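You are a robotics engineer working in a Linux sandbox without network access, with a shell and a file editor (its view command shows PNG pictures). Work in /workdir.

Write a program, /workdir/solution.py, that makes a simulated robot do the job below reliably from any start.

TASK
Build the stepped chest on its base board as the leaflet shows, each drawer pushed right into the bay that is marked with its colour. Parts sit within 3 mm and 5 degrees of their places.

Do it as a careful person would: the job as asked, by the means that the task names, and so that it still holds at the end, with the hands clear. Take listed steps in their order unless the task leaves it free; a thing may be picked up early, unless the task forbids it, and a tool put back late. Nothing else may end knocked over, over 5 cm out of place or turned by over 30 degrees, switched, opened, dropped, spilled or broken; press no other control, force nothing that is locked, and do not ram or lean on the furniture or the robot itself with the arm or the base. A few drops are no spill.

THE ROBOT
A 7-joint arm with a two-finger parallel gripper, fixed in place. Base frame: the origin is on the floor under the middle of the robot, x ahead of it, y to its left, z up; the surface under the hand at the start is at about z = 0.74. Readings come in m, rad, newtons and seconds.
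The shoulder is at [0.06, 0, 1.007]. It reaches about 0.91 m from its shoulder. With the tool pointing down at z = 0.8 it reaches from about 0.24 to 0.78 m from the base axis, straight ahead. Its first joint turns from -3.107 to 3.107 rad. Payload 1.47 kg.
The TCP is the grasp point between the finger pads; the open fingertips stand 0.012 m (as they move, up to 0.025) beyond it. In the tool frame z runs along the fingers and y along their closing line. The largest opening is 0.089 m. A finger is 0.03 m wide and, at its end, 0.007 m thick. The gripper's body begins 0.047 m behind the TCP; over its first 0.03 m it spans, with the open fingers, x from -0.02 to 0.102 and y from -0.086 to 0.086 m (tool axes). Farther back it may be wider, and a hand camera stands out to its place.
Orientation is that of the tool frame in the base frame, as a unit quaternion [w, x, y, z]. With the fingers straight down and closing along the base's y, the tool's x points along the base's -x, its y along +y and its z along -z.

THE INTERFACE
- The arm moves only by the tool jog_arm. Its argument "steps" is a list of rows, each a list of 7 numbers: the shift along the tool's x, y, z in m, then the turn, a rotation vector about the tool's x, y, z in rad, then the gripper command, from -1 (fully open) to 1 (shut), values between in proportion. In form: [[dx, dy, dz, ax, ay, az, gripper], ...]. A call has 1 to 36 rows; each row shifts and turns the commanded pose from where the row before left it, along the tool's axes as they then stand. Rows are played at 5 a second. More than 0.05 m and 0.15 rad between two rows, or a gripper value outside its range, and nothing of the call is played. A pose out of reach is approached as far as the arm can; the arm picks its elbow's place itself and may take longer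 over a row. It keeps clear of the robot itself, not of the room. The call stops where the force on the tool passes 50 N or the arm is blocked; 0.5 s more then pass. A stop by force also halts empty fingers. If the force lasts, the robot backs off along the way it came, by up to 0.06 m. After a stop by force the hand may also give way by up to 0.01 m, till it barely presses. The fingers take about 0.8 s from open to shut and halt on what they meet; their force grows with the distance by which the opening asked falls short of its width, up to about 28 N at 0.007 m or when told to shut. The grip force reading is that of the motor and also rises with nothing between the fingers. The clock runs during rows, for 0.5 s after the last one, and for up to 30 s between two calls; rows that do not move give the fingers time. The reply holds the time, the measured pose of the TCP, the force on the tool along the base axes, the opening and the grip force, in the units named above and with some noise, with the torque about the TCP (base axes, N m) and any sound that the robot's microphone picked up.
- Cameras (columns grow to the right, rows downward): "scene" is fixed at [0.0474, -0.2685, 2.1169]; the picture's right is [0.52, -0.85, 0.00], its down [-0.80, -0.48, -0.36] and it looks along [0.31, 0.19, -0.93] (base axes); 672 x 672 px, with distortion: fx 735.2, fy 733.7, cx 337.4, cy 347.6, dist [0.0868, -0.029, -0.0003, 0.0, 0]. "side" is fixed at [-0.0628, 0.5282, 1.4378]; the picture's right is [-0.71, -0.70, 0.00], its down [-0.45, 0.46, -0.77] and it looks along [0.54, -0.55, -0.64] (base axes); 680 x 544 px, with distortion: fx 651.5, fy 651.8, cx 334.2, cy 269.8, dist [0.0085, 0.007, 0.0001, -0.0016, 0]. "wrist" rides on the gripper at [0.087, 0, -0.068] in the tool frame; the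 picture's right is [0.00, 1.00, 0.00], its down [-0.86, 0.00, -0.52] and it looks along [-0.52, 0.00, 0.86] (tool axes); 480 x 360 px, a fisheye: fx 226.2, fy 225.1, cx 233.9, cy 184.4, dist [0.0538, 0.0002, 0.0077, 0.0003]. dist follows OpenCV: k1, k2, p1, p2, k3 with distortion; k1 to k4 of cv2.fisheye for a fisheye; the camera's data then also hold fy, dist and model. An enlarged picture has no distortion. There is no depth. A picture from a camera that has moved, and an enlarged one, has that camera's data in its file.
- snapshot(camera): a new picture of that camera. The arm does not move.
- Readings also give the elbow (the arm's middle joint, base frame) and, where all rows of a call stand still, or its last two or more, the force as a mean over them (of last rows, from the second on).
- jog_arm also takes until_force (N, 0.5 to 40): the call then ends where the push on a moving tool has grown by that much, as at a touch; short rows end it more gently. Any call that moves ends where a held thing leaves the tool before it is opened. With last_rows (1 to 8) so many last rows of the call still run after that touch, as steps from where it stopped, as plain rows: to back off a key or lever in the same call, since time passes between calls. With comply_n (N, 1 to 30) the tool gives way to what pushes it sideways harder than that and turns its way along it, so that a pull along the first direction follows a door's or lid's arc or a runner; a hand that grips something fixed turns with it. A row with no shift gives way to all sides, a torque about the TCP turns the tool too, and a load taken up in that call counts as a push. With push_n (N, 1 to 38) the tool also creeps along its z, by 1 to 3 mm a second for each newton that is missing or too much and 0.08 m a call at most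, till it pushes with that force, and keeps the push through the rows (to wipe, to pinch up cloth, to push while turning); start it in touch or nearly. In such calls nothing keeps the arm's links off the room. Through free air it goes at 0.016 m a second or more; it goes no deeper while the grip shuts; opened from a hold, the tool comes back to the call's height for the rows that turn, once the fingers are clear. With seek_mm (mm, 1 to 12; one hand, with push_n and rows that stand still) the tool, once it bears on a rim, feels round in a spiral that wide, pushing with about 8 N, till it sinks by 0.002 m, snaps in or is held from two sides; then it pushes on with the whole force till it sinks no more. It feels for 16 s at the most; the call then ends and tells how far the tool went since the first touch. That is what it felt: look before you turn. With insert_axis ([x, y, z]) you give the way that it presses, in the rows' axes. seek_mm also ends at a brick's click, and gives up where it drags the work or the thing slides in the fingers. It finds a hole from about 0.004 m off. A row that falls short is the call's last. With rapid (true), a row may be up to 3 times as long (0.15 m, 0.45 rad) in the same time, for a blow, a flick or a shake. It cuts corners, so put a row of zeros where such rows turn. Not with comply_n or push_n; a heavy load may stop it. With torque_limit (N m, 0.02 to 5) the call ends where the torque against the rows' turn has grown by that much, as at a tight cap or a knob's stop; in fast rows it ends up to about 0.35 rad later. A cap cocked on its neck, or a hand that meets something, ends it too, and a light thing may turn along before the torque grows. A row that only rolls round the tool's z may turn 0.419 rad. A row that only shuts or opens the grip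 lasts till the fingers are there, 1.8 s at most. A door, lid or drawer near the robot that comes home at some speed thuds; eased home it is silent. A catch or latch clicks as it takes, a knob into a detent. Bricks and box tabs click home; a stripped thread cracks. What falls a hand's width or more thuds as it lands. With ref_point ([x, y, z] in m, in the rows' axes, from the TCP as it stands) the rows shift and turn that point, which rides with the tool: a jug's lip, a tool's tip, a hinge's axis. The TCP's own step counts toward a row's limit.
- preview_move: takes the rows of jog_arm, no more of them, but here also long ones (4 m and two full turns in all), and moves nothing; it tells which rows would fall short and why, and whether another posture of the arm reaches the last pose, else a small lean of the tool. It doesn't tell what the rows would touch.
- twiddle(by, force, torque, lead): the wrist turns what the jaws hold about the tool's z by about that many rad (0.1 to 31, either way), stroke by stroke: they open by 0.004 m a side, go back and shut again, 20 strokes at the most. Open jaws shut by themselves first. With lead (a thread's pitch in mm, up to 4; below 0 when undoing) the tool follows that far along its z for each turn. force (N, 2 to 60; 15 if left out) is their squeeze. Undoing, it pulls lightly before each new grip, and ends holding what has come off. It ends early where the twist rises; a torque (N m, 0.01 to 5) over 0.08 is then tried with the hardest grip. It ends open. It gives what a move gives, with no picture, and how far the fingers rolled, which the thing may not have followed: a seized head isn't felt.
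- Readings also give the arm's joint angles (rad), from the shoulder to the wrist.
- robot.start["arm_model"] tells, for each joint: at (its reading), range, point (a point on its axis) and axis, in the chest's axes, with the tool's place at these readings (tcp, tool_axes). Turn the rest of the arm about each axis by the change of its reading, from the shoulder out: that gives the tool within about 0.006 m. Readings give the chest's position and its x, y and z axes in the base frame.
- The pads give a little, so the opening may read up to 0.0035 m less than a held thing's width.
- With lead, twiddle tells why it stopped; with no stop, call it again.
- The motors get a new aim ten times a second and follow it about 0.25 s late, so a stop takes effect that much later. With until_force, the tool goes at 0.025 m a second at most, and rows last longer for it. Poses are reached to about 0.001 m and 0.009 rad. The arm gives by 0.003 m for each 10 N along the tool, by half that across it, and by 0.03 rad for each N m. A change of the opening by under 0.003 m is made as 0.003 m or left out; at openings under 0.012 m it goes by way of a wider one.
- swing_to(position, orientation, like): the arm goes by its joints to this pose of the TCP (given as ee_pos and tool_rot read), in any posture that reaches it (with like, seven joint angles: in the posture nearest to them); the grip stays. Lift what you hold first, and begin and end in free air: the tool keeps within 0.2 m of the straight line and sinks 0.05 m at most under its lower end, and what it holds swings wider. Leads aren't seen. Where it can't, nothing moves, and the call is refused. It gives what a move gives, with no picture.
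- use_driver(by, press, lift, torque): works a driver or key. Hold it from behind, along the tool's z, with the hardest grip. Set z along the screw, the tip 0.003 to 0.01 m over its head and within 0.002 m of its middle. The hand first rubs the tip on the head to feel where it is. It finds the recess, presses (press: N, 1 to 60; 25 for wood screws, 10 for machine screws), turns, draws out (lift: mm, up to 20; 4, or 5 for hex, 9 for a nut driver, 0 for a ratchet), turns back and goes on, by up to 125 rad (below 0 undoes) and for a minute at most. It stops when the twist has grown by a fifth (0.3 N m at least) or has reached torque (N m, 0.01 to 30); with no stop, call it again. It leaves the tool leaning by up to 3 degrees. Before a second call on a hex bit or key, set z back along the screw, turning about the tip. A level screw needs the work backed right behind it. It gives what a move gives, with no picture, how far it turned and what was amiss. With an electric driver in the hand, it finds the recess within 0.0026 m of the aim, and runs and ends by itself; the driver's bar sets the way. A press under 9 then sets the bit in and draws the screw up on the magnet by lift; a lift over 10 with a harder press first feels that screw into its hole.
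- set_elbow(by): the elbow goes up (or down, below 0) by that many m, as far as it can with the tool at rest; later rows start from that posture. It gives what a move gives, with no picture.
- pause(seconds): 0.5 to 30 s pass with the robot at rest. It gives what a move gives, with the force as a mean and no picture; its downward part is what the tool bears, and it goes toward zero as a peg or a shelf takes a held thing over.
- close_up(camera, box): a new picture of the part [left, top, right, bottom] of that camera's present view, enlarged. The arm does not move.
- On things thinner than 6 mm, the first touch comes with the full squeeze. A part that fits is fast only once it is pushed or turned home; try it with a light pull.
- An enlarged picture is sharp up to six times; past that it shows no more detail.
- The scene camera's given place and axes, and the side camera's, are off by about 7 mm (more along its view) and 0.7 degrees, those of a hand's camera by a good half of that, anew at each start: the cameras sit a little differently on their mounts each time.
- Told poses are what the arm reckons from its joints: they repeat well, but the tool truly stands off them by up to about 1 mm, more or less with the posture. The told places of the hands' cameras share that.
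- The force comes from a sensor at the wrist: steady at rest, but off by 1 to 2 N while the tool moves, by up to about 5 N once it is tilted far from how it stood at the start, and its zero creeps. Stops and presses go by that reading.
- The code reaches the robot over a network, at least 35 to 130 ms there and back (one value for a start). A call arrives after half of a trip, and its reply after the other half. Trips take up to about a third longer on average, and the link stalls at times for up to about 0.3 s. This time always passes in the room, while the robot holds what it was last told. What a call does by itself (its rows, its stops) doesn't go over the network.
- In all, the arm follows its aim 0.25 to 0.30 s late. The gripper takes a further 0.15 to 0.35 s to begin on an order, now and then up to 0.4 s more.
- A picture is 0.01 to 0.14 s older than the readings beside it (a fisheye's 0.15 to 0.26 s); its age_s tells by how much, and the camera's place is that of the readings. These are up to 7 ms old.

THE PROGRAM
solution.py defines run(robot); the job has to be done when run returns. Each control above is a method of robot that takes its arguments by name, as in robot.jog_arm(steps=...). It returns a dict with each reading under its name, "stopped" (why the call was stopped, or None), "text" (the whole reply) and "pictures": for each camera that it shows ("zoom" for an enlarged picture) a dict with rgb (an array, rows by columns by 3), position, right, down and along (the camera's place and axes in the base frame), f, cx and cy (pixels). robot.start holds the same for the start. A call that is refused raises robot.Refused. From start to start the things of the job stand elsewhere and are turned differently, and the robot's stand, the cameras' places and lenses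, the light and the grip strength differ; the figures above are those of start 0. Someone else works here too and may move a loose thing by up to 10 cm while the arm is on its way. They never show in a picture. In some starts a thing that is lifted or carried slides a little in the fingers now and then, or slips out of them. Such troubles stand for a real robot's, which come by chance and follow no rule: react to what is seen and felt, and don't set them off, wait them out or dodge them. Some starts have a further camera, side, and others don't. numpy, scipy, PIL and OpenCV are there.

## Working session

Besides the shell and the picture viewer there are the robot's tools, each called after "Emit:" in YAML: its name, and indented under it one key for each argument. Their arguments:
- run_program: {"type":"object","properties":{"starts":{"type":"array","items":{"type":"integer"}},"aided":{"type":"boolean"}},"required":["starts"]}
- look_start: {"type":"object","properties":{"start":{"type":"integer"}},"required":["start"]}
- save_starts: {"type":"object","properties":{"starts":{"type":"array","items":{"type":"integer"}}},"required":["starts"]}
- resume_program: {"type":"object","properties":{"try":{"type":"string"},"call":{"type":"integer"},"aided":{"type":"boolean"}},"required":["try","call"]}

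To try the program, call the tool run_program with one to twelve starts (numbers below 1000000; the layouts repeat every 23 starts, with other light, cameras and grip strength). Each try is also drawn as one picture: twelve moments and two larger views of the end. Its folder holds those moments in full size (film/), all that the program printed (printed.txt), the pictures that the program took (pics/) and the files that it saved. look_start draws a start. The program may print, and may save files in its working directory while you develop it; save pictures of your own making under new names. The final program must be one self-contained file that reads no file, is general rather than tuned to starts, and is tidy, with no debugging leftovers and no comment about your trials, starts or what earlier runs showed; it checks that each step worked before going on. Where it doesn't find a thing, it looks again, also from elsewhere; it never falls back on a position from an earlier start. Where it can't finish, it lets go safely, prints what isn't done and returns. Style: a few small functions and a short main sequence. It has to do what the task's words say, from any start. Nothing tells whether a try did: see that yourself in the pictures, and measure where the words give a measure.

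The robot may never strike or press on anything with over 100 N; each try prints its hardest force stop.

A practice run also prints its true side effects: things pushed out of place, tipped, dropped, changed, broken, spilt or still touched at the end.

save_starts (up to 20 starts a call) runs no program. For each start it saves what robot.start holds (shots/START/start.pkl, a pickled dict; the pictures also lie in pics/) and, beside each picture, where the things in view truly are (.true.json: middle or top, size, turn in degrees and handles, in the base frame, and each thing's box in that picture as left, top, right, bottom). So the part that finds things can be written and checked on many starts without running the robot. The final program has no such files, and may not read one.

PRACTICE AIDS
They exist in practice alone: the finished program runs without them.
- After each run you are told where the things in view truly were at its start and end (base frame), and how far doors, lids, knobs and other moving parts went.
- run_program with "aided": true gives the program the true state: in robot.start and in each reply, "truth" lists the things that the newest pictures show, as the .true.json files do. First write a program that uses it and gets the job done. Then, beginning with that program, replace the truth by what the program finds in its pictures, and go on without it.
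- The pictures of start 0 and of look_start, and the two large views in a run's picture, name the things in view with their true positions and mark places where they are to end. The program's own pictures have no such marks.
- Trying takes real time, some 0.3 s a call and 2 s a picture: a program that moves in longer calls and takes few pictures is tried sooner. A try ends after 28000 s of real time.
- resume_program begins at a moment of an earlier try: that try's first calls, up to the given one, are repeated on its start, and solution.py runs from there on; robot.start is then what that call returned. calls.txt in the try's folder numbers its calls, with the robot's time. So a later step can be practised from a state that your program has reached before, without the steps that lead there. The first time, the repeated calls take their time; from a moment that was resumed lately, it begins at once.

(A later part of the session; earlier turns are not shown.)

```bash
cd /workdir && cat handling.py
```

```text
from bench import *


# ---------------------------------------------------------------- gripping

Grasp = namedtuple("Grasp", "pose width")
PLAY = 12
GAINS = []  # DEBUG
NUDGES = ((0, 0), (0, 0), (0, 1), (0, -1), (1.4, 0), (-1.4, 0),
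          (1.4, 1.2), (-1.4, -1.2), (1.4, -1.2), (-1.4, 1.2), (2.8, 0), (-2.8, 0))
LEVEL_FORCES = (1.6, 2.2)  # N; little more would tip the carcass
CLEARLY, FAINTLY = 1.7, 0.9  # the gain in evidence that a slide needs to be believed
SLIDES = ((0.94, ([0], (-3, 1, 5), np.linspace(-0.2, 0.2, 5))),
          (0.87, (range(-12, 13, 6), (-4, 2, 8), np.linspace(-0.15, 0.15, 4))),
          (0.7, ((-6, 0, 6), (0, 6), np.linspace(-0.55, 0.55, 12))))


def pinch(at, depth, width, camera_side, lean=0.0):
    """A grasp from above whose fingers cross the point at (mm) and end depth beyond it."""
    return Grasp(shift(*at) @ hand(camera_side, lean) @ shift(z=depth - tip_length(width)), width)


def corner_pinch(at, width, camera_side, lean):
    """A grasp that has the fingertips' corners away from the camera at that point (mm)."""
    return Grasp(shift(*at) @ hand(camera_side, lean) @ shift(15, 0, -tip_length(width)), width)


def rising(T):
    """The steepest way up in the plane of the pads, with the tool at T."""
    return unit([0, 0, 1] - T[2, 1] * T[:3, 1])


def can_grasp(bench, T, grasp, but=None, play=PLAY):
    """Whether the hand has room and reach to come down to this grasp on a part at T."""
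    P, blocks, obstacles = T @ grasp.pose, hand_blocks(grasp.width, play), boxes(bench.solids(but))
    if P[2, 2] > -0.35 or abs(P[2, 1]) > 0.8 or gap(boxes([(P, blocks), forearm(P)]), obstacles) < 0:
        return False
    if any((abs(step_between(P, Q)) < np.repeat([8 * MM, 0.1], 3)).all() for Q in bench.failed):
        return False
    above = shift(*rising(P) * 50) @ P
    high = bench.arm.overhead(above)
    path = [shift(*rising(P) * 25) @ P, *sweep(above, high, [above[:3, 3], high[:3, 3]])]
    return gap(boxes([(Q, blocks) for Q in path]), obstacles) > 0 and bench.arm.reaches(P, above)


def deepest(tip, blocks, obstacles):
    """How far (mm) the hand can go on along its fingers from the pose tip."""
    depth = 0
    for step in (1.5, 11, 5.5, 2.8, 1.4, 0.7, 0.35):
        if gap(boxes([(tip @ shift(z=depth + step), blocks)]), obstacles) > 0.3:
            depth += step
        elif not depth:
            break
    return depth


def grasps_on(shape, T, solids):
    """Grasps across the shape's handles that the hand has room for with the part at T, the firmest first."""
    obstacles, weight, found = boxes(solids + [(T, shape.blocks)]), np.ptp(shape.blocks[0], axis=1).prod() / MM ** 3, []
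    for block, axis in shape.handles:
        bounds, size = shape.blocks[block], np.ptp(shape.blocks[block], axis=1) / MM
        width, blocks = size[axis], hand_blocks(size[axis], PLAY)
        if width > FULL_OPENING - 6 or abs(T[2, axis]) > 0.75:
            continue
        face = box_corners([np.linspace(*bounds[k], 50) if k != axis else bounds[k].mean() for k in range(3)])
        down = unit(T[2, axis] * np.eye(3)[axis] - T[2, :3])
        for closing, lean in product((np.eye(3)[axis], -np.eye(3)[axis]), np.arange(-1.2, 1.21, 0.2)):
            frame = pose(bounds.mean(1), np.c_[np.cross(closing, down), closing, down]) @ turn(y=lean)
            points, middle = apply(inv(frame), face)[:, ::2] / MM, apply(inv(frame), shape.middle)[::2] / MM
            for across in np.linspace(points[:, 0].min() - 10, points[:, 0].max() + 10, 15):
                under = points[abs(points[:, 0] - across) < 14.5]
                tip = frame @ shift(across, 0, under[:, 1].min() - tip_length(width))
                most = deepest(T @ tip, blocks, obstacles)
                for depth in {most, min(most, 10)}:
                    patch = under[under[:, 1] < under[:, 1].min() + depth]
                    if len(patch) / len(face) * size.prod() / width > 8:
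                        spread = np.linalg.norm(patch - patch.mean(0), axis=1).mean()
                        firmness = spread / (1 + weight * np.linalg.norm(patch.mean(0) - middle) / 4e6)
                        found.append((min(firmness, 5) * (1 - 0.15 * abs(lean)), Grasp(tip @ shift(z=depth), width)))
    return [grasp for _, grasp in sorted(found, key=lambda entry: -entry[0])]


def grip(bench, thing, T, grasp, lift):
    """Looks closely at the thing, which lies at T, grips it and lifts it; fingertips that end near the mat feel for it."""
    arm = bench.arm
    up, upright = rising(T @ grasp.pose), abs(T[2, :3]) > 0.7
    bench.failed.append(T @ grasp.pose)
    arm.set_opening(grasp.width + PLAY, wait=False)
    arm.travel(shift(*up * 50) @ T @ grasp.pose)
    view = bench.eye.look(apply(T, thing.shape.corners), 10)
    spread = np.r_[np.where(upright, 0.5, 3), np.where(upright, 20, 1)]
    guesses = [shift(*(T @ grasp.pose)[:3, 1] * aside) @ T for aside in (0, 2.5, -2.5)]
    T, support = best_of(refine([view], thing.shape, P, spread, blockers=bench.solids(thing)) for P in guesses)
    print(f"{thing.name[:9]} {support:.2f}", end=" ")  # DEBUG
    if support < 0.42:
        raise Trouble("it is not where it was")
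    bench.forget(thing)
    if thing.name in UPRIGHTS:
        other, _ = refine([view], thing.shape, T @ turn(z=np.pi), spread, blockers=bench.solids())
        if evidence(view, thing.shape, other, bench.solids()) > evidence(view, thing.shape, T, bench.solids()) + 1.2:
            bench.stock.insert(0, thing._replace(pose=other))
            raise Trouble("it faces the other way")
    bench.homes = [home._replace(pose=T) if np.allclose(home.pose, thing.pose) else home for home in bench.homes]
    arm.go(shift(*up * 30) @ T @ grasp.pose, rest=0)
    arm.move(T @ grasp.pose, speed=10, until_force=8)
    if np.linalg.norm((arm.pose - T @ grasp.pose)[:3, 3]) > 3 * MM:
        raise Trouble("the fingers met something")
    if gap(boxes([(arm.pose, finger_blocks(grasp.width))]), boxes(bench.solids()[:1])) < 2:
        arm.set_opening(grasp.width + 5)
        arm.press((0, 0, -3), 1, 2)
    arm.set_opening(grasp.width - 8)
    if abs(arm.opening - grasp.width) > 0.8: print(f"w{arm.opening - grasp.width:.1f}", end=" ")  # DEBUG
    if abs(arm.opening - grasp.width) > 2.5:
        raise Trouble("the fingers did not close on it")
    bench.failed.pop()
    arm.holding = arm.opening
    along_pads = step_between(arm.pose, T @ grasp.pose) * (1, 0, 1, 0, 1, 0)
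    bench.load = thing._replace(pose=step_pose(along_pads) @ inv(grasp.pose))
    arm.go(shift(*up * lift) @ arm.aim, speed=10, rest=0, until_force=15)


def let_go(arm, away):
    arm.set_opening(arm.opening + 8)
    arm.glide(away, speed=10, rest=2)


# ---------------------------------------------------------------- carrying and putting in

def routes(bench, T):
    """Tool paths that take the held part clear of everything to the tool pose T, low and short ones first.
    With each, whether it turns the hand the long way round, which unwinds the wrist."""
    arm, (_, shape, held) = bench.arm, bench.load
    obstacles, blocks, middle = boxes(bench.solids()), hand_blocks(arm.opening), pose(apply(held, shape.middle))
    A, B = arm.aim @ middle, T @ middle
    start, end, options, blocked = A[:3, 3], B[:3, 3], [], set()
    sway = np.arctan2(end[1], end[0]) - np.arctan2(start[1], start[0])
    unwinding = 1 if arm.reply["joint angles"][6] + sway > wrapped(heading(B, 1) - heading(A, 1)) else -1
    vias = [(start + end) / 2] + [apply(bench.chest, np.array([x, y, 0]) * MM)
                                  for x in range(-300, 301, 50) for y in range(-130, 171, 50)]
    for via, rise, hop, long_way in product(vias, np.arange(0, 0.22, 0.02), (0, 0.03, 0.07), (False, True)):
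        low = start[2] + rise
        high = max(low, end[2]) + hop
        risk = sum(np.linalg.norm((via - point)[:2]) * (1 + 8 * (height - bench.floor))
                   for point, height in ((start, low), (end, high)))
        corners = [(*start[:2], low), (*via[:2], low), (*via[:2], high), (*end[:2], high)]
        options.append((risk + 4 * (high - start[2]) + 0.4 * long_way, corners, long_way))
    for _, corners, long_way in sorted(options, key=lambda option: option[0]):
        path = []
        for P in sweep(A, B, corners, unwinding * long_way):
            path.append(P @ inv(middle))
            cell, tool = tuple(np.rint(P[:3] * [4, 4, 4, 70]).flat), path[-1]
            if cell in blocked or gap(boxes([(tool, blocks), (tool @ held, shape.blocks), forearm(tool)]), obstacles) < 11:
                blocked.add(cell)
                break
        else:
            yield long_way, path + [T]


def carry(bench, T):
    tries = {False: 0, True: 0}
    import time; t = time.process_time()  # DEBUG
    for long_way, path in routes(bench, T):
        tries[long_way] += 1
        if tries[long_way] <= 4 and bench.arm.can_follow(path):
            print(f"c{len(path)}h{(path[0] - bench.arm.aim)[2, 3] * 1e3:.0f}" + "long" * long_way + f"t{time.process_time() - t:.0f}" * (time.process_time() - t > 2), end=" ")  # DEBUG
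            return bench.arm.go(*path, rest=2)
        if min(tries.values()) >= 4:
            break
    print("carry high", end=" ")  # DEBUG
    bench.arm.travel(T)


def measure_held(bench, gain):
    """Looks how the part lies in the hand and returns its pose in the tool frame. It may have sunk or turned between
    the pads; a slide to the side is rarer, and has to show more clearly."""
    _, shape, held = bench.load
    view = bench.eye.look(apply(bench.arm.pose @ held, shape.corners), 14)
    pivot = np.clip(apply(inv(held), [0, 0, 15 * MM]), shape.corners.min(0), shape.corners.max(0))
    known, across, down = view.tool @ held, view.tool[:3, 1], -rising(view.tool)
    pads = pose(apply(known, pivot), np.c_[np.cross(across, down), across, down])
    _, closing, sinking = abs(inv(pads) @ known)[:3, :3] > 0.7

    def fitted(T, play, reaches=(1.5, 1, 0.7, 0.5, 0.5)):
        spread = np.r_[np.select([closing, sinking], [0.5, play], min(play, 1)), np.where(closing, 10 * play, 4 + 4 * play)]
        T, support = refine([view], shape, T, spread, reaches, bench.solids(), pivot)
        sideways = apply(inv(pads) @ T, pivot)[X] / MM
        return T, evidence(view, shape, T, bench.solids()) - min(0.07 * sideways ** 2, 2.5), support
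    T, merit, support = fitted(known, 0.6)
    print(f"held {support:.2f}", end=" ")  # DEBUG
    for enough, slides in SLIDES:
        if support < enough:
            starts = [pads @ shift(x, 0, z) @ turn(y=tilt) @ inv(pads) @ known for x, z, tilt in product(*slides)]
            rough = sorted((fitted(P, 4, (4, 3, 2, 1.2)) for P in starts), key=lambda fit: -fit[1])
            slid = best_of(fitted(fit[0], 2) for fit in rough[:4])
            GAINS.append((merit, slid[1]))  # DEBUG
            if slid[1] > merit + gain:
                T, merit, support = slid
                print(f"SLID {support:.2f} g{GAINS[-1][1] - GAINS[-1][0]:.1f}", step_between(known, T) * 1e3, end=" ")  # DEBUG
    return inv(view.tool) @ T


def measure_guides(bench, guides, point):
    """How far the things that guide the held part stand off their places, at that base-frame point."""
    view = bench.eye.look(point + box_corners([(-42, 42)] * 2 + [(-12, 12)]) * MM, 0)
    offsets, weights = [np.zeros(3)], [0.1]
    for guide in guides:
        blockers = [(view.tool @ bench.load.pose, bench.load.shape.blocks)] + bench.solids(guide)
        T, support = refine([view], guide.shape, guide.pose, (0.7, 0.7, 0.5, 3, 3, 6), (2, 1.2, 0.7, 0.5, 0.5), blockers)
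        offsets.append(apply(T @ inv(guide.pose), point) - point)
        weights.append(support)
    return pose(np.average(offsets, axis=0, weights=weights))


def line_up(bench, stand, mouth, lead, way):
    """Brings the held part from the stand to the mouth, and looks there whether it has slid meanwhile; if it seems so,
    it is measured anew at the stand, against a plainer background. Returns its pose in the hand."""
    arm = bench.arm
    for last in (False, False, True):
        held = bench.load.pose
        arm.go(shift(*way * 8) @ mouth @ inv(held), rest=0)
        arm.settle(mouth @ inv(held), apply(held, lead), way)
        if last or np.linalg.norm(apply(measure_held(bench, CLEARLY), lead) - apply(held, lead)) < 0.8 * MM:
            return held
        print("again", end=" ")  # DEBUG
        arm.go(shift(*way * 8) @ arm.aim, stand @ inv(held), speed=15, rest=2)
        bench.load = bench.load._replace(pose=measure_held(bench, FAINTLY))


def insert(bench, place, guides, axis, lead, entry, stop, aside=(0, 0, 0)):
    """Moves the held part in against the axis until it is stop (mm) short of its place.
    Its point lead meets the guides entry (mm) short of the place; it is first measured that far aside from there."""
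    arm, axis = bench.arm, np.array(axis)
    way, lead, tail = place[:3, :3] @ axis, np.array(lead) * MM, (lead + axis * (entry - stop)) * MM
    mouth, stand = apply(place @ shift(*axis * entry), lead), place @ shift(*axis * (entry + 14) + aside)
    gentle, firm = (5, 10) if abs(way[2]) > 0.5 else LEVEL_FORCES
    carry(bench, stand @ inv(bench.load.pose))
    for attempt, nudge in enumerate(NUDGES):
        held, closing = measure_held(bench, FAINTLY if attempt == 1 else CLEARLY), arm.pose[:3, 1]
        bench.load = bench.load._replace(pose=held)
        goal = shift(*np.dot(nudge, [np.cross(way, closing), closing])) @ measure_guides(bench, guides, mouth) @ place
        room = gap(boxes([(goal @ shift(*axis * stop) @ inv(held), hand_blocks(arm.opening))]), boxes(bench.solids()))
        if room < -1: print(f"room {room:.1f}", end=" ")  # DEBUG
        if guides and room < -4:
            raise Trouble("it lies wrongly in the hand")
        held = line_up(bench, stand, goal @ shift(*axis * (entry + 2)), lead, way)

        def to_go(point, short):
            return (apply(goal, point) - apply(arm.pose @ held, point)) / MM + way * short
        if not arm.press(way * (to_go(lead, max(entry - 5, stop)) @ way), 1.5, gentle):
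            for _ in range(3):
                if not arm.press(to_go(tail, stop), 4, firm):
                    break
        left = -to_go(lead, stop) @ way
        if left > 2 or arm.reply["stopped"]: print(f"left {left:.1f}", *[np.round(arm.reply["force"])] * bool(arm.reply["stopped"]), end=" ")  # DEBUG
        if left < np.clip(entry / 2 + 1, 4.8, 10) or not guides:
            return
        arm.glide(way * (to_go(lead, entry + 8) @ way), speed=5)
        arm.go(stand @ inv(held), speed=15, rest=2)
    raise Trouble("it did not go in")


# ---------------------------------------------------------------- putting a part right

def is_free(bench, thing, T, margin):
    return gap(boxes([(T, thing.shape.blocks)]), boxes(bench.solids(thing)[1:])) > margin


def on_the_mat(bench, thing, attitudes):
    """Poses with these attitudes on free places of the mat, the nearest places first."""
    near = sorted(bench.spots, key=lambda spot: np.linalg.norm(spot - bench.arm.pose[:3, 3])
                  + 3 * max(0, 0.45 - np.linalg.norm(spot[:2])))
    for spot, R in product(near, attitudes):
        lowest = apply(R, thing.shape.corners)[:, 2].min()
        T = pose(spot - [*apply(R, thing.shape.middle)[:2], lowest], R[:3, :3])
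        if is_free(bench, thing, T, 15) and not bench.in_the_way(thing.shape, T):
            yield T


def stands(bench, thing):
    """Free places where such a part can wait the right way up: a slot of its rack, its rails, or for a drawer the mat.
    An upright whose turn has come may also stand in any empty mortises, and the crest in its own slot."""
    name, shape, _ = thing
    if shape is DRAWER:
        return on_the_mat(bench, thing, [turn(z=heading(bench.chest))])
    kin, parts = UPRIGHTS if name in UPRIGHTS else [name], boxes(bench.solids(thing)[len(bench.fixtures):])
    homes = [T for kind, _, T in bench.homes if kind in kin and gap(boxes([(T, shape.blocks)]), parts) > 0]
    if name not in UPRIGHTS and shape is not CREST:
        return (T for home in homes for T in shape.turned(home, (X, Y, Z)))
    sockets = [bench.chest @ shift(*part.place) for part in bench.wanted if part.name in kin]
    return (home @ turn(z=yaw) for home in sockets * (name == bench.wanted[0].name) + homes for yaw in (0, np.pi))


def propped_up(bench, thing, R):
    """Poses in which a flat part lies across the panels' rack or the rails, so that the fingers can reach below it."""
    narrow = [holder for holder in bench.fixtures if holder.shape in (PANEL_RACK, TOP_RAILS, SHELF_RAILS)]
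    for (_, holder, P), x, yaw in product(narrow[::-1], (-105, -70, -35, 0, 35, 70, 105), (-np.pi / 2, np.pi / 2)):
        T = P @ shift(x, 0, holder.plan_z + thing.shape.size[Y]) @ turn(z=yaw) @ R @ pose(-thing.shape.middle)
        if is_free(bench, thing, shift(z=10) @ T, 8):
            yield T


def layovers(bench, thing, ends):
    """Lists of poses from which one more grasp brings the thing to one of the ends: on a broad side, or else
    on the side that it lies on now. Their order varies, so that a plan that leads nowhere is not repeated."""
    shape = thing.shape
    thin = np.ptp(shape.blocks[0], axis=1).argmin()
    broad = [X, X + 3, Y] if shape is DRAWER else [thin, thin + 3]
    sites = [(side, 20) for side in broad if shape is CREST or shape in PANELS.values()] + [(side, 0) for side in broad]
    sites = sorted(sites, key=lambda site: bench.arm.dice.random() - site[1] / 40)
    for side, height in dict.fromkeys(sites + [((SIDES @ thing.pose[2, :3]).argmin(), 0)]):
        lying = pose([0, 0, bench.floor + height * MM]) @ resting(shape, side)
        R = pose(rotation=Rotation.align_vectors([0, 0, -1], SIDES[side])[0].as_matrix())
        onward = list(islice((grasp for grasp in grasps_on(shape, lying, bench.solids()[:1])
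                              if any(can_grasp(bench, T, grasp, thing) for T in ends)), 4))
        attitudes = [turn(z=yaw) @ R for yaw in np.arange(0, 6.2, np.pi / 6)]
        places = propped_up(bench, thing, R) if height else on_the_mat(bench, thing, attitudes)
        yield list(islice((T for T in places if any(can_grasp(bench, T, grasp, thing) for grasp in onward)), 12))


def topplings(bench, thing):
    """Poses on the open mat, much as the thing lies now, but so aslant that a flat part falls over when it is let go."""
    thin, now = np.ptp(thing.shape.blocks[0], axis=1).argmin(), pose(rotation=thing.pose[:3, :3])
    tilted = (turn(*tilt) @ now for tilt in ((0, 0), (0.5, 0), (-0.5, 0), (0, 0.5), (0, -0.5)))
    aslant = [R for R in tilted if abs(R[2, thin]) > 0.33 or thing.shape is DRAWER][:2]
    return list(islice(on_the_mat(bench, thing, [turn(z=yaw) @ R for R in aslant for yaw in (0, 1.5, -1.5, 3)]), 40))


def set_down(bench, T):
    """Puts the held part down at T, in a rack's slot, on the rails or on the mat, and looks how it lies."""
    name, shape, _ = bench.load
    up, corners, sunk, guides, aside = T[2, :3], apply(T, shape.corners), 0, [], np.zeros(3)
    lowest = shape.middle / MM - up * np.ptp(corners[:, 2]) / MM / 2
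    for rack in (holder for holder in bench.fixtures if abs(up[Z]) > 0.9 and rests_on(holder, Thing(name, shape, T))):
        if rack.shape is BASE:
            sunk, guides = -shape.corners[:, Z].min() / MM, [top for top in bench.built if top.shape is WIDE_TOP] or [rack]
        if rack.shape in (UPRIGHT_RACK, PANEL_RACK):
            sunk, (x, y) = rack.shape.plan_z - (corners[:, 2].min() - bench.floor) / MM, shape.blocks[0, :2, 1] / MM + 0.5
            guides = [Thing("slot", Shape(ring(-x, x, -y, y, lowest[2] + sunk * up[2]), [(0,) * 6]), T)]
            aside[Y] = -30 * np.sign(T[:2, Y] @ T[:2, 3]) * (rack.shape is PANEL_RACK)
    insert(bench, T, guides, up, lowest, sunk, -1.5, aside)
    let_go(bench.arm, rising(bench.arm.pose) * 50)
    bench.last_seen = corners.mean(0)
    bench.examine(name, shape, T)


def shoves(bench, thing):
    """Level moves (mm) for a thing that keep off the chest, those first that jostle least and give it the most room."""
    _, shape, T = thing
    solids, options = bench.solids(thing), []
    chest = boxes(solids[1:2] + [(part.pose, part.shape.blocks) for part in bench.built])
    for yaw, length in product(np.arange(0, 6.2, np.pi / 8), (25, 50, 80, 110)):
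        move = turn(z=yaw)[:3, 0] * length
        path = [boxes([(shift(*move * share) @ T, shape.blocks)]) for share in np.linspace(0, 1, length // 6)]
        to_chest, to_all = ([gap(one, others, 40) for one in path] for others in (chest, boxes(solids[1:])))
        middle = apply(shift(*move) @ T, shape.middle)
        astray = min(np.linalg.norm((middle - spot)[:2]) for spot in bench.spots) / MM
        if min(to_chest) > min(to_chest[0], 2) - 1:
            options.append((to_all[-1] - astray / 3 - length / 10 + 8 * min(0, min(to_all) - min(to_all[0], 0)), move))
    return [move for _, move in sorted(options, key=lambda option: -option[0])]


def plan_shove(bench, thing):
    """A pose for the shut fingertips beside the thing, and the level move (mm) that they make from there."""
    _, shape, T = thing
    blocks, middle, top = hand_blocks(0), apply(T, shape.middle), apply(T, shape.corners)[:, 2].max()
    obstacles, itself = boxes(bench.solids(thing)[1:]), boxes([(T, shape.blocks)])
    for move in shoves(bench, thing):
        way, heights = unit(move), np.arange(bench.floor + 1.5 * MM, top - MM, 8 * MM)
        for height, side in product(heights[:8], np.arctan2(way[1], way[0]) + np.pi / 4 * np.array([0, 4, 2, 6, 1, 3, 5, 7])):
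            tip = pose([*middle[:2], height]) @ hand(side) @ shift(z=-tip_length(0))
            gaps = [gap(boxes([(shift(*-way * back) @ tip, blocks[1:])]), itself) for back in range(0, 120, 6)]
            if min(gaps) < -1.5 and gaps[-1] > 3:
                tip = shift(*-way * 6 * (np.nonzero(np.less(gaps, 3))[0][-1] + 1)) @ tip
                path = [(shift(*(move + way * 6) * share) @ tip, blocks) for share in np.linspace(0, 1, 9)]
                if gap(boxes(path), obstacles) > 3 and can_grasp(bench, np.eye(4), Grasp(tip, 0), play=0):
                    return tip, move + way * 6
    raise Lost("it lies where the hand cannot get at it")


def shove(bench, thing):
    """Pushes a part gently into the open; fingertips that end near the mat feel for it first."""
    arm, (tip, move) = bench.arm, plan_shove(bench, thing)
    print("\n  shove", move.round(), f"h{(tip[2, 3] - bench.floor) / MM - tip_length(0):.0f}", end=" ")  # DEBUG
    bench.forget(thing)
    bench.failed.append(tip)
    arm.set_opening(0, wait=False)
    arm.travel(shift(z=25) @ tip)
    arm.move(tip, speed=5, until_force=3)
    if tip[2, 3] - bench.floor < (tip_length(0) + 2) * MM and arm.press((0, 0, -4), 1, 2):
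        arm.glide((0, 0, 1.5))
    arm.press(move, 4, 5)
    print("left", ((shift(*move) @ tip - arm.pose)[:3, 3] / MM).round(), end=" ")  # DEBUG
    bench.last_seen = arm.pose[:3, 3] + unit(move) * 40 * MM
    arm.move(shift(*unit(move) * -4) @ arm.aim, shift(*unit(move) * -4 + [0, 0, 30]) @ arm.aim, speed=10, until_force=8)
    arm.set_opening(FULL_OPENING, wait=False)


def plan_restage(bench, thing, grasps):
    """A grasp and a place that bring the thing to a stand, or one step nearer to that.
    If grasps are given, it is a stand where one of them can take it."""
    ends = list(islice((T for T in stands(bench, thing) if not grasps
                        or any(can_grasp(bench, P, grasp, thing) for grasp in grasps for P in thing.shape.alike(T))), 10))
    handles = grasps_on(thing.shape, thing.pose, bench.solids(thing))
    for places in chain([ends], layovers(bench, thing, ends), [topplings(bench, thing)]):
        for handle in handles:
            fitting = (T for T in places if can_grasp(bench, T, handle, thing))
            for T in islice(fitting, 1):
                if can_grasp(bench, thing.pose, handle, thing):
                    return handle, T
    return None, None


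def restage(bench, thing, grasps):
    handle, T = plan_restage(bench, thing, grasps)
    if not handle:
        return shove(bench, thing)
    print(f"\n  restage w{handle.width:.0f} lean {np.arccos(-(thing.pose @ handle.pose)[2, 2] * .9999):.2f} {np.arccos(-(T @ handle.pose)[2, 2] * .9999):.2f} to", apply(inv(bench.chest) @ T, thing.shape.middle).round(3) * 1e3, T[2, :3].round(), f"@{bench.arm.robot.n}", end=" ")  # DEBUG
    grip(bench, thing, thing.pose, handle, 30)
    set_down(bench, T)


def take(bench, part, place, grasps, lift):
    """Grips such a part with the first of the grasps that the hand has room for; if there is none, it puts the part
    right instead. Parts that lie in the way of the work are dealt with first."""
    things = bench.find(part.name)
    things = [thing for thing in bench.stock if bench.in_the_way(thing.shape, thing.pose)][:1] or things
    wanted = things[0].name == part.name
    for thing in things * wanted:
        for T, grasp in product(sorted(part.shape.alike(thing.pose), key=lambda T: -np.trace(inv(T) @ place)), grasps):
            if T[2, 2] > 0.9 and can_grasp(bench, T, grasp, thing):
                return grip(bench, thing, T, grasp, lift)
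    restage(bench, things[0], grasps * wanted)
    raise Restaged


def unload(bench, neatly):
    """Puts the held part back where such parts wait, or else on the mat: as it is held now, or with the hand straight."""
    arm, held = bench.arm, bench.load.pose
    attitudes = [[turn(z=yaw) @ pose(rotation=(T @ held)[:3, :3]) for yaw in (0, 1.5, -1.5)]
                 for T in (arm.pose, hand(heading(arm.pose, 1) + np.pi / 2))]
    bare = (shift(z=rise) @ T for rise, some in product((0, 6, 15), attitudes) for T in on_the_mat(bench, bench.load, some))
    for T in chain(stands(bench, bench.load) if neatly else [], bare):
        if can_grasp(bench, T, Grasp(inv(held), arm.opening)):
            return set_down(bench, T)
    raise Lost("there is no place to put it down")
```

```bash
cd /workdir && cat hunt.py bench.py
```

```text
from itertools import product
from scipy.ndimage import distance_transform_edt
from vision import *


# ---------------------------------------------------------------- finding a part that lies anyhow

def direction_map(view, segments, thickness):
    """A picture that holds each segment's direction along it."""
    directions = np.zeros(view.rgb.shape[:2] + (2,), np.float32)
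    for a, b in np.clip(segments, -3000, 3000):
        cv2.line(directions, np.int32(a * 16), np.int32(b * 16), unit(b - a).tolist(), thickness, shift=4)
    return directions


def share_along(view, directions, segments):
    """How much of each segment runs along those of the map."""
    spots = np.rint(np.linspace(segments[:, 0], segments[:, 1], 7, axis=1)[:, 1:-1]).astype(int)
    shown = view.inside(spots)
    along = directions[spots[..., 1] * shown, spots[..., 0] * shown] * unit(segments[:, 1:] - segments[:, :1])
    return (abs(along.sum(-1)) > 0.995).mean(1)


def straight_edges(view, expected):
    """Base-frame rays through the ends of the picture's straight edges, other than the expected ones; a map of all."""
    detector = cv2.createLineSegmentDetector(quant=1.2)
    found = [detector.detect(np.uint8(view.smooth[..., channel] * 16))[0] for channel in (0, 1)]
    ends = np.concatenate([np.zeros((0, 1, 4))] + [lines for lines in found if lines is not None]).reshape(-1, 2, 2)
    ends = ends[np.linalg.norm(ends[:, 0] - ends[:, 1], axis=1) > 10]
    new = ends[share_along(view, direction_map(view, view.pixels(expected), 3), ends) < 0.7]
    rays = np.dstack([(new - view.centre) / view.f, np.ones(new.shape[:2])]) @ view.camera[:3, :3].T
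    return rays, direction_map(view, ends, 2)


def depth_in(points, solids):
    """How deep (mm) each point lies in the solids; below 0 outside them."""
    middles, axes, halves = boxes(solids)
    local = np.einsum("bij,...bj->...bi", axes, points[..., None, :] - middles)
    return (halves - abs(local)).min(-1).max(-1) / MM


def lines_in_space(views, floor, known, expected):
    """Straight edges that the pictures agree on and that do not lie on the known solids, the longest first."""
    edges, found = [(view, *straight_edges(view, expected)) for view in views], []
    for view, own, _ in edges:
        others = [entry for entry in edges if entry[0] is not view]
        normals = [unit(np.cross(rays[:, 0], rays[:, 1])) for _, rays, _ in others]
        offsets = [normal @ (other.camera - view.camera)[:3, 3] for normal, (other, _, _) in zip(normals, others)]
        depths = (np.concatenate(offsets) / (own @ np.concatenate(normals).T + 1e-12)).swapaxes(1, 2)
        heights = view.camera[2, 3] + own[:, None, :, 2] * depths - floor
        segment, partner = np.nonzero(((heights > -4 * MM) & (heights < 200 * MM)).all(-1))
        lines = view.camera[:3, 3] + own[segment] * depths[segment, partner, :, None]
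        scores = sum(share_along(other, directions, other.pixels(lines)) for other, _, directions in others)
        for k in np.unique(segment[scores > 0.6 * len(others)]):
            mine = np.nonzero(segment == k)[0]
            best = mine[scores[mine] > scores[mine].max() - 0.1]
            found.append(lines[best[np.argsort(lines[best, :, 2].sum(1))[len(best) // 2]]])
    lines = np.reshape(sorted(found, key=lambda line: -np.linalg.norm(line[1] - line[0])), (-1, 2, 3))
    inner = np.linspace(lines[:, 0], lines[:, 1], 5, axis=1)[:, 1:-1]
    kept, covered = [], depth_in(inner, known).min(1) > -2
    for k, (a, b) in enumerate(lines):
        if not covered[k]:
            kept.append(k)
            foot = a + np.clip((inner - a) @ (b - a) / ((b - a) @ (b - a)), 0, 1)[..., None] * (b - a)
            covered |= np.linalg.norm(inner - foot, axis=-1).max(1) < 2.5 * MM
    return lines[kept]


def corners_of(lines):
    """For each two lines that meet at right angles: a frame along them, and how far each runs both ways (m)."""
    way = unit(lines[:, 1] - lines[:, 0])
    i, j = np.nonzero(abs(way @ way.T) < 0.15)
    z = unit(np.cross(way[i], way[j]))
    axes = np.stack([way[i], np.cross(z, way[i]), z], -1)
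    first, second = (lines[i] - lines[i, :1]) @ axes, (lines[j] - lines[i, :1]) @ axes
    origin = second.mean(1) * [1, 0, 0.5]
    frames = np.tile(np.eye(4), (len(i), 1, 1))
    frames[:, :3, :3], frames[:, :3, 3] = axes, lines[i, 0] + (axes @ origin[..., None])[..., 0]
    runs = np.c_[first[..., 0] - origin[:, :1], second[..., 1]] * [-1, 1, -1, 1]
    meet = (runs.min(1) > -20 * MM) & (abs(origin[:, 2]) < 2.5 * MM)
    return frames[meet], runs[meet]


def frames_along(lines):
    """For each line a frame at its middle with x along it, and its length."""
    run = lines[:, 1] - lines[:, 0]
    x, y = unit(run), unit(np.cross(run, [0.36, 0.48, 0.8]))
    frames = np.tile(np.eye(4), (len(lines), 1, 1))
    frames[:, :3] = np.stack([x, y, np.cross(x, y), lines.mean(1)], -1)
    return frames, np.linalg.norm(run, axis=1)


def matching_poses(lines, edges):
    """Poses that lay a corner of the edges on a corner of the lines, or an edge on a line as long as itself."""
    both_ways = np.concatenate([edges, edges[:, ::-1]])
    (seen, seen_runs), (own, runs) = corners_of(lines), corners_of(both_ways)
    i, j = np.nonzero((seen_runs[:, None] < runs + 5 * MM).all(-1))
    poses = [seen[i] @ np.linalg.inv(own[j])]
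    (seen, seen_lengths), (own, lengths) = frames_along(lines), frames_along(both_ways)
    i, j = np.nonzero((abs(seen_lengths[:, None] - lengths) < 5 * MM) & (lengths > 25 * MM))
    return np.concatenate(poses + [seen[i] @ turn(roll) @ np.linalg.inv(own[j]) for roll in np.arange(0, 2 * np.pi, 0.2)])


def pose_guesses(lines, shape, count):
    """Distinct poses that lay the shape's edges on much of these lines, each with the length that it explains."""
    edges = shape.edges[np.linalg.norm(shape.edges[:, 1] - shape.edges[:, 0], axis=1) > 6 * MM]
    poses, size, low = matching_poses(lines, edges), np.ptp(shape.corners, axis=0), shape.corners.min(0) - 6 * MM
    free = np.ones(np.int32(size / MM + 13), bool)
    free[tuple(np.int32((np.linspace(edges[:, 0], edges[:, 1], 200) - low) / MM).reshape(-1, 3).T)] = False
    nearness = np.maximum(0, 1 - distance_transform_edt(free) / 4)
    points, lengths = np.linspace(lines[:, 0], lines[:, 1], 5)[1:-1].reshape(-1, 3), frames_along(lines)[1]
    scores = np.zeros(len(poses) + 1)
    for some in np.array_split(np.arange(len(poses)), len(poses) // 1000 + 1):
        local = (points - poses[some, None, :3, 3]) @ poses[some, :3, :3]
        cells = np.clip(np.int32((local - low) / MM), 0, np.array(free.shape) - 1)
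        scores[some] = lengths @ nearness[tuple(cells.T)].reshape(3, len(lines), len(some)).min(0)
    axes, guesses = poses[:, :3, :3], []
    outlines = np.c_[poses[:, :3] @ [*shape.middle, 1], (axes * size @ axes.swapaxes(1, 2)).reshape(-1, 9) / 2]
    while len(guesses) < count and scores.max() > 0:
        k = scores.argmax()
        guesses.append((scores[k], poses[k]))
        scores[:-1][abs(outlines - outlines[k]).max(1) < 6 * MM] = 0
    return guesses


def odd_patches(views, point, floor, known):
    """Where something unknown covers the mat near the point: frames with x along each patch, and its length (mm)."""
    steps = np.arange(-150, 151, 2) * MM
    grid = np.dstack(np.broadcast_arrays(point[0] + steps, point[1] + steps[:, None], floor + 3 * MM))
    shares = colours(views, grid)
    for share, view in zip(shares, views):
        share[hidden(grid.reshape(-1, 3), view.camera[:3, 3], known).reshape(grid.shape[:2])] = np.nan
    odd = ~is_bare(shares) & (np.isfinite(shares[..., 0]).sum(0) > 1)
    odd = cv2.morphologyEx(odd.astype(np.uint8), cv2.MORPH_OPEN, np.ones((2, 2), np.uint8))
    outlines = cv2.findContours(odd, cv2.RETR_EXTERNAL, cv2.CHAIN_APPROX_SIMPLE)[0]
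    for outline in sorted(outlines, key=cv2.contourArea, reverse=True)[:3]:
        middle, size, angle = cv2.minAreaRect(outline)
        frame = pose([*grid[0, 0, :2] + (np.array(middle) - 0.5) * 2 * MM, floor])
        yield frame @ turn(z=np.radians(angle + 90 * (size[1] > size[0]))), 2 * max(size)


def resting(shape, side):
    """The shape with that side (0 to 5) down, its middle over the origin and its longer way along x."""
    R = pose(rotation=Rotation.align_vectors([0, 0, -1], SIDES[side])[0].as_matrix())
    R = turn(z=np.pi / 2 * np.ptp(apply(R, shape.corners), axis=0)[:2].argmax()) @ R
    return pose(-np.r_[apply(R, shape.middle)[:2], apply(R, shape.corners)[:, 2].min()]) @ R


def resting_guesses(patches, shape):
    """Poses that rest the shape on one of its sides on a patch of about its length."""
    for (frame, length), side, yaw in product(patches, range(6), (0, np.pi)):
        if abs(np.ptp(apply(resting(shape, side), shape.corners)[:, 0]) / MM - length) < 30:
            yield 0.5, frame @ turn(z=yaw) @ resting(shape, side)


def best_fit(views, shape, guesses, known, reaches):
    """Of the weighted guesses the one that the pictures bear out best, fitted, and its support.
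    It counts against a pose that it floats, sinks into something or is mostly hidden."""
    best, obstacles = (0, None, 0), boxes(known)
    for weight, T in guesses:
        T, support = refine(views, shape, T, (4, 4, 4, 80, 80, 80), reaches, known, shape.middle)
        floating, sunk = gap(boxes([(T, shape.blocks)]), obstacles), -gap(boxes([(T, shape.core)]), obstacles)
        support -= max(0, floating - 3) / 25 + max(0, sunk - 0.5) / 12
        if weight * support > best[0]:
            shown, whole = (sum(len(edge_points(view, shape, T, solids)[0]) for view in views) for solids in (known, []))
            support -= 1.5 * max(0, 0.35 - shown / max(whole, 1))
        DEBUG.append((weight, support, (floating, sunk), T))  # DEBUG
        if weight * support > best[0]:
            best = weight * support, T, support
    return best[1:]
DEBUG=[]  # DEBUG


def look_around(arm, eye, point, extent):
    """Pictures of the space within extent (mm) of a point, from above and from four sides."""
    slants = [(turn(aside, ahead) @ hand(0, -0.3), 0.3) for aside, ahead in ((0, 0.1), (0.45, 0.1), (0, 0.5), (-0.45, 0.1))]
    views = []
    for attitude, angle in slants + [(hand(np.pi), 0.5)]:
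        T = eye.viewpoint(point, 0.38, turn(z=np.arctan2(point[1], point[0])) @ attitude, angle)
        with suppress(Trouble):
            arm.travel(pose([*arm.overhead(T)[:2, 3], 1.07], T[:3, :3]))
            views.append(eye.look(point + box_corners(np.outer(extent, (-1, 1))) * MM, 0))
    return views
from collections import namedtuple
from itertools import chain, islice, product
from scipy.optimize import linear_sum_assignment
from hunt import *


# ---------------------------------------------------------------- the bench

Part = namedtuple("Part", "name shape place fit")
Thing = namedtuple("Thing", "name shape pose")
SURE, FAMILIAR, LIKELY = 0.78, 0.7, 0.6  # the support needed for a new place, for a known one, and at the least
CHEST_ROOM = np.array([[(-105, 105), (-66, 54), (-2, 200)]]) * MM
DRAWER_ROOM = np.array([[(-38, 38), (-112, 0), (0, 100)]]) * MM
DRAWER_NAMES = ("left bay drawer", "middle bay drawer", "right bay drawer")
RAILS = ((TOP_RAILS, {"wide top board": WIDE_TOP, "narrow top board": NARROW_TOP}), (SHELF_RAILS, {"shelf board": SHELF}))
RACKS = ((UPRIGHT_RACK, (-75, -25, 25, 75), UPRIGHTS),
         (PANEL_RACK, (-105, -35, 35, 105), {**PANELS, "crest strip": CREST}))


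def rests_on(holder, thing):
    """Whether the thing's middle is over that rack or those rails."""
    return (abs(apply(inv(holder.pose) @ thing.pose, thing.shape.middle)[:2]) < holder.shape.size[:2] * MM).all()


class Bench:
    """What is known of the bench: the fixtures, the chest so far, the loose parts and the part in the hand."""

    def __init__(self, arm, plan):
        self.arm, self.eye = arm, Eye(arm)
        self.wanted, self.fixtures, self.built, self.stock = list(plan), [], [], []
        self.homes, self.spots, self.marks, self.failed = [], [], [], []
        self.chest = self.floor = self.last_seen = self.load = None

    def solids(self, but=None):
        return [(thing.pose, thing.shape.blocks) for thing in self.fixtures + self.built + self.stock if thing is not but]

    def in_the_way(self, shape, T):
        """Whether the shape at T lies on the base board, or before the bay into which the next part slides."""
        part = self.wanted[0]
        room = [(self.chest, CHEST_ROOM)] + [(self.chest @ shift(*part.place), DRAWER_ROOM)] * (part.shape is DRAWER)
        return gap(boxes([(T, shape.blocks)]), boxes(room)) < 0

    def lacks(self, name):
        return [part.name for part in self.wanted].count(name) > [thing.name for thing in self.stock].count(name)

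    def lacking(self):
        return {part.name: part.shape for part in self.wanted if self.lacks(part.name)}

    def forget(self, thing):
        self.stock = [other for other in self.stock if other is not thing]

    def vacant(self, shape, T):
        """Whether the middle of the shape lies outside the base board and the loose parts that are known."""
        for _, other, P in [Thing("base board", BASE, self.chest)] + self.stock:
            offset = apply(inv(P) @ T, shape.middle) - other.middle
            if (abs(offset) < np.ptp(other.corners, axis=0) / 2 + 10 * MM)[:2].all():
                return False
        return True

    def candidates(self, views, shape, count):
        found = search(views, shape, self.floor, self.chest[:2, 3], np.array([0.37, 0.62]), count, 2 * MM)
        return ((score, T) for score, T in found if self.vacant(shape, T))

    def drawer_name(self, views, T):
        """The name of the bay whose mark has the colour of this drawer's front, or None."""
        faces = np.array([[(-18, 3, 37), (18, 3, 37)], [(-18, 3, 0), (18, 3, 0)], [(-18, 0, 30), (18, 0, 30)],
                          [(-23.2, 3, 5), (-23.2, 3, 32)], [(23.2, 3, 5), (23.2, 3, 32)]])
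        uppermost = faces[(faces.mean(1) @ T[2, :3]).argmax()]
        differences = np.linalg.norm(self.marks - colour_along(views, T, *uppermost), axis=1)
        return DRAWER_NAMES[differences.argmin()] if differences.min() < 4 else None

    def stock_drawers(self, views):
        fits = [refine(views, DRAWER, T @ flip, FLAT, (4, 3, 2, 1.2, 1.2)) for _, T in self.candidates(views, DRAWER, 20)
                for flip in (np.eye(4), shift(y=83.5) @ turn(z=np.pi))]
        for T, support in sorted(fits, key=lambda fit: -fit[1]):
            name = self.drawer_name(views, T)
            if support > 0.45 and self.lacks(name) and self.vacant(DRAWER, T):
                self.stock.append(Thing(name, DRAWER, T))
                self.spots.append(apply(T, [0, 32 * MM, 0]))

    def stock_rails(self, views, rails, shapes):
        """Finds the boards of these kinds, in doubt with a closer look, and from them the rails that they lie on."""
        def fitted(pictures, T):
            return best_of(refine(pictures, shape, P, FLAT, (4, 3, 2, 1.2, 1.2)) for P in shape.turned(T, (Z,)))
        for name, shape in shapes.items():
            for score, T in self.candidates(views, shape, 12):
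                if score > 0.55 and self.lacks(name):
                    T, support = fitted(views, T)
                    print(name[:6], f"{score:.2f} {support:.2f}", end=" ")  # DEBUG
                    if support < 0.75:
                        T, support = fitted(self.close_views(shape, T), T)
                        print(f"close {support:.2f}", end=" ")  # DEBUG
                    if support > 0.7:
                        self.stock.append(Thing(name, shape, T))
        if not any(map(self.lacks, shapes)):
            first, *others = [thing.pose for thing in self.stock if thing.name in shapes]
            along = [0] + [(inv(first) @ T)[0, 3] / MM for T in others]
            self.fixtures.append(Thing("holder", rails, first @ shift((min(along) + max(along)) / 2, 0, -20.3)))

    def stock_rack(self, views, rack, slots, shapes):
        """Finds a rack, looks at it from two sides and tells which part stands in which slot."""
        space = box_corners([(slots[0] - 30, slots[-1] + 30), (-45, 45), (10, 140)]) * MM
        for _, T in self.candidates(views, rack, 3):
            T, close = refine(views, rack, T, FLAT, (4, 3, 2, 1.2, 1.2))[0], []
            for side in (-0.5, 0.5):
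                target, facing = apply(T, [0, 0, 0.06]), heading(T) + np.pi / 2
                stands = [self.eye.viewpoint(target, distance, hand(facing + share * side, lean), 0.2)
                          for share, distance, lean in ((1, 0.3, -0.7), (1, 0.34, -0.9), (0.5, 0.38, -1), (-0.3, 0.38, -1))]
                self.arm.travel(next(filter(self.arm.reaches, stands), stands[0]))
                close.append(self.eye.look(apply(T, space), 0))
            T, _ = refine(close, rack, T, FLAT, (6, 4, 3, 2, 1.2, 1))
            fits = [[refine(close, shape, T @ shift(x, 0, shape.rest), (1.5, 1.5, 0.5, 10, 10, 10), (3, 2, 1.2, 1, 1),
                            [(T, rack.blocks)]) for x in slots] for shape in shapes.values()]
            _, choice = linear_sum_assignment([[-support for _, support in row] for row in fits])
            found = [row[slot] for row, slot in zip(fits, choice)]
            print("  rack", *[f"{support:.2f}" for _, support in found], end="")  # DEBUG
            if np.mean([support for _, support in found]) > 0.55:
                self.fixtures.append(Thing("holder", rack, T))
                self.stock += [Thing(name, shape, P) for (name, shape), (P, _) in zip(shapes.items(), found)]
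                return

    def chart(self, views):
        """Notes the fixtures, the colours of the bays' marks and the bare places on the mat."""
        behind = apply(self.chest, [0.17, 0.25, 0])
        leaflet = search(views, LEAFLET, self.floor, behind, np.array([0.16, 0.4]), grain=4 * MM)[0][1]
        self.fixtures = [Thing("table", TABLE, self.chest @ shift(z=-BASE_HEIGHT)), Thing("base board", BASE, self.chest),
                         Thing("underlay", UNDERLAY, self.chest), Thing("leaflet", LEAFLET, leaflet @ turn(x=-0.45))]
        self.marks = np.array([colour_along(views, self.chest, (left + 3, -56, 0), (right - 3, -56, 0))
                               for left, right, _, _ in MARKS])
        self.spots = free_spots(views, self.chest)

    def take_stock(self):
        """Measures the base board and surveys the bench; again from other places while parts are lacking."""
        self.chest = calibrate(self.arm, self.eye)
        self.floor, self.last_seen = self.chest[2, 3] - BASE_HEIGHT * MM, self.chest[:3, 3]
        for offset in (0, 0.07, -0.07):
            views = survey(self.arm, self.eye, self.chest, offset)
            import devrun; devrun.EXTRA.append(({}, None, [*map(devrun.bare, views)], []))  # DEBUG
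            if not self.fixtures:
                self.chart(views)
            self.stock_drawers(views)
            for rails, shapes in RAILS:
                if any(map(self.lacks, shapes)):
                    self.stock_rails(views, rails, shapes)
            for rack, slots, shapes in RACKS:
                if all(map(self.lacks, shapes)):
                    with suppress(Trouble):
                        self.stock_rack(views, rack, slots, shapes)
            print("  lacks", list(self.lacking()), "spots", len(self.spots))  # DEBUG
            if not self.lacking():
                break
        self.homes = [thing for thing in self.stock if thing.shape is not DRAWER]

    def close_views(self, shape, T):
        """Pictures of the shape at T from all sides."""
        corners = apply(T, shape.corners)
        return look_around(self.arm, self.eye, corners.mean(0), np.ptp(corners, axis=0) / MM / 2 + 10)

    def laid_flat(self, views, shape, T, support):
        """The pose squarely on the mat, if T is close to that and the pictures agree; else T. Each with its support."""
        axis = abs(T[2, :3]).argmax()
        tilt = Rotation.align_vectors([0, 0, np.sign(T[2, axis])], T[:3, axis])[0].as_matrix()
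        flat = pose(apply(T, shape.middle), tilt @ T[:3, :3]) @ pose(-shape.middle)
        flat[2, 3] += self.floor - apply(flat, shape.corners)[:, 2].min()
        if abs(apply(flat, shape.corners) - apply(T, shape.corners)).max() > 4.5 * MM:
            return T, support
        upright = np.arange(3) == axis
        spread = np.r_[np.where(upright, 0.1, 3), np.where(upright, 50, 0.5)]
        flat, flat_support = refine(views, shape, flat, spread, (2, 1.2, 0.8, 0.8), self.solids(), shape.middle)
        print(f"flat {flat_support:.2f}", end=" ")  # DEBUG
        return (flat, max(support, flat_support)) if flat_support > support - 0.2 else (T, support)

    def examine(self, name, shape, T, least=LIKELY):
        """Looks from all sides at what seems to be such a part at T, and adds it to the stock if it is one."""
        views = self.close_views(shape, T)
        thin = np.eye(3)[np.ptp(shape.corners, axis=0).argmin()]
        guesses = [(1, P) for P in shape.turned(T, (X, Y, Z)) + [T @ shift(*thin * 2.5), T @ shift(*thin * -2.5)]]
        DEBUG.clear()  # DEBUG
        T, support = best_fit(views, shape, guesses, self.solids(), (3, 2, 1.2, 0.8, 0.8))
        print("exam", *[f"{entry[1]:.2f}" for entry in DEBUG], *[] if T is None else [apply(inv(self.chest) @ T, shape.middle).round(3) * 1e3, T[2, :3].round(2).tolist()], end=" ")  # DEBUG
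        if support > 0.5:
            T, support = self.laid_flat(views, shape, T, support)
        if support > least and shape is DRAWER:
            seen = self.drawer_name(views, T)
            name, support = seen or name, support - 0.2 * (seen is None)
        if support > least and self.lacks(name):
            self.stock.insert(0, Thing(name, shape, T))

    def follow(self, holder):
        """Looks for a rack or rails that have been moved, and moves what is known to be on them along."""
        _, shape, old = holder
        riders = [thing for thing in self.stock if rests_on(holder, thing)]
        outlines = [apply(inv(old) @ thing.pose, thing.shape.corners)[:, :2] / MM for thing in riders]
        plan = shape.plan + [(*np.c_[corners.min(0), corners.max(0)].flat, 1) for corners in outlines]
        laden = Shape([], [(-170, 170, -60, 60, 0, 1)], plan, shape.plan_z)
        views, best = look_around(self.arm, self.eye, old[:3, 3], (240, 240, 25)), (0.6, None)
        for _, T in search(views, laden, self.floor, old[:2, 3], 0.3, 4):
            move = max(shape.alike(T), key=lambda P: np.trace(inv(old) @ P)) @ inv(old)
            blockers = [(move @ thing.pose, thing.shape.blocks) for thing in riders]
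            T, support = refine(views, shape, move @ old, FLAT, (6, 4, 3, 2, 1.2, 1), blockers)
            print(f"follow {support:.2f}", (T - old)[:2, 3] * 1e3, end=" ")  # DEBUG
            if support > best[0] and np.linalg.norm((T - old)[:2, 3]) < 0.14:
                best = support, T @ inv(old)
        if best[1] is not None:
            for things in (self.stock, self.homes, self.fixtures):
                things[:] = [thing._replace(pose=best[1] @ thing.pose) if thing is holder or things is not self.fixtures
                             and rests_on(holder, thing) else thing for thing in things]

    def is_gone(self, views, thing):
        return refine(views, thing.shape, thing.pose, (1, 1, 0.5, 5, 5, 8), (2, 1.5, 1.2), self.solids(thing))[1] < 0.55

    def hunt(self, point, least):
        """Looks round a point: notes what has gone from there and looks for all the parts that are lacking."""
        views = look_around(self.arm, self.eye, np.array([*point[:2], self.floor + 0.02]), (140, 140, 25))
        if len(views) < 3:
            return
        column = boxes([(pose(point), np.array([[[-0.1, 0.1], [-0.1, 0.1], [-1, 1]]]))])

        def near(things):
            return [thing for thing in things if gap(boxes([(thing.pose, thing.shape.blocks)]), column) < 0]
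        for holder in near(self.fixtures):
            if holder.name == "holder" and self.is_gone(views, holder):
                self.follow(holder)
        for thing in near(self.stock):
            if self.is_gone(views, thing):
                print("gone", thing.name, end=" ")  # DEBUG
                self.forget(thing)
                self.examine(*thing, FAMILIAR)
        expected = np.concatenate([apply(T, shape.edges) for _, shape, T in self.fixtures + self.built + self.stock])
        lines = lines_in_space(views, self.floor, self.solids(), expected)
        import devrun; devrun.EXTRA.append((self.lacking(), point, [*map(devrun.bare, views)], self.fixtures + self.built + self.stock))  # DEBUG
        patches = list(odd_patches(views, point, self.floor, self.solids()))
        for name, shape in self.lacking().items():
            guesses = [(length ** 0.3, T) for length, T in pose_guesses(lines, shape, 20)]
            guesses += resting_guesses(patches, shape)
            T, support = best_fit(views, shape, guesses, self.solids(), (4, 2.5, 1.5, 1.2))
            print(f"hunt{len(devrun.EXTRA) - 1} {support:.2f}", end=" ")  # DEBUG
            if support > LIKELY:
                self.examine(name, shape, T, least)
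        for name, shape, T in near(self.homes):
            if self.lacks(name) and gap(boxes([(T, shape.core)]), boxes(self.solids())) > 0:
                self.examine(name, shape, T, min(least, FAMILIAR))

    def find(self, name):
        """The loose parts of that name. Any part that is lacking is first looked for where the hand last was,
        then all over the bench, and then once more with less doubt."""
        grid = [apply(self.chest, [x, y, 0]) for x in (-0.4, -0.2, 0, 0.2, 0.4) for y in (-0.13, 0.05, 0.23)]
        points = [self.last_seen] + sorted(grid, key=lambda point: np.linalg.norm(point - self.last_seen))
        for least, point in product((SURE, LIKELY), points):
            if self.lacking():
                self.hunt(point, least)
        if self.lacking():
            raise Lost(f"the {' and the '.join(self.lacking())} could not be found")
        return [thing for thing in self.stock if thing.name == name]
```

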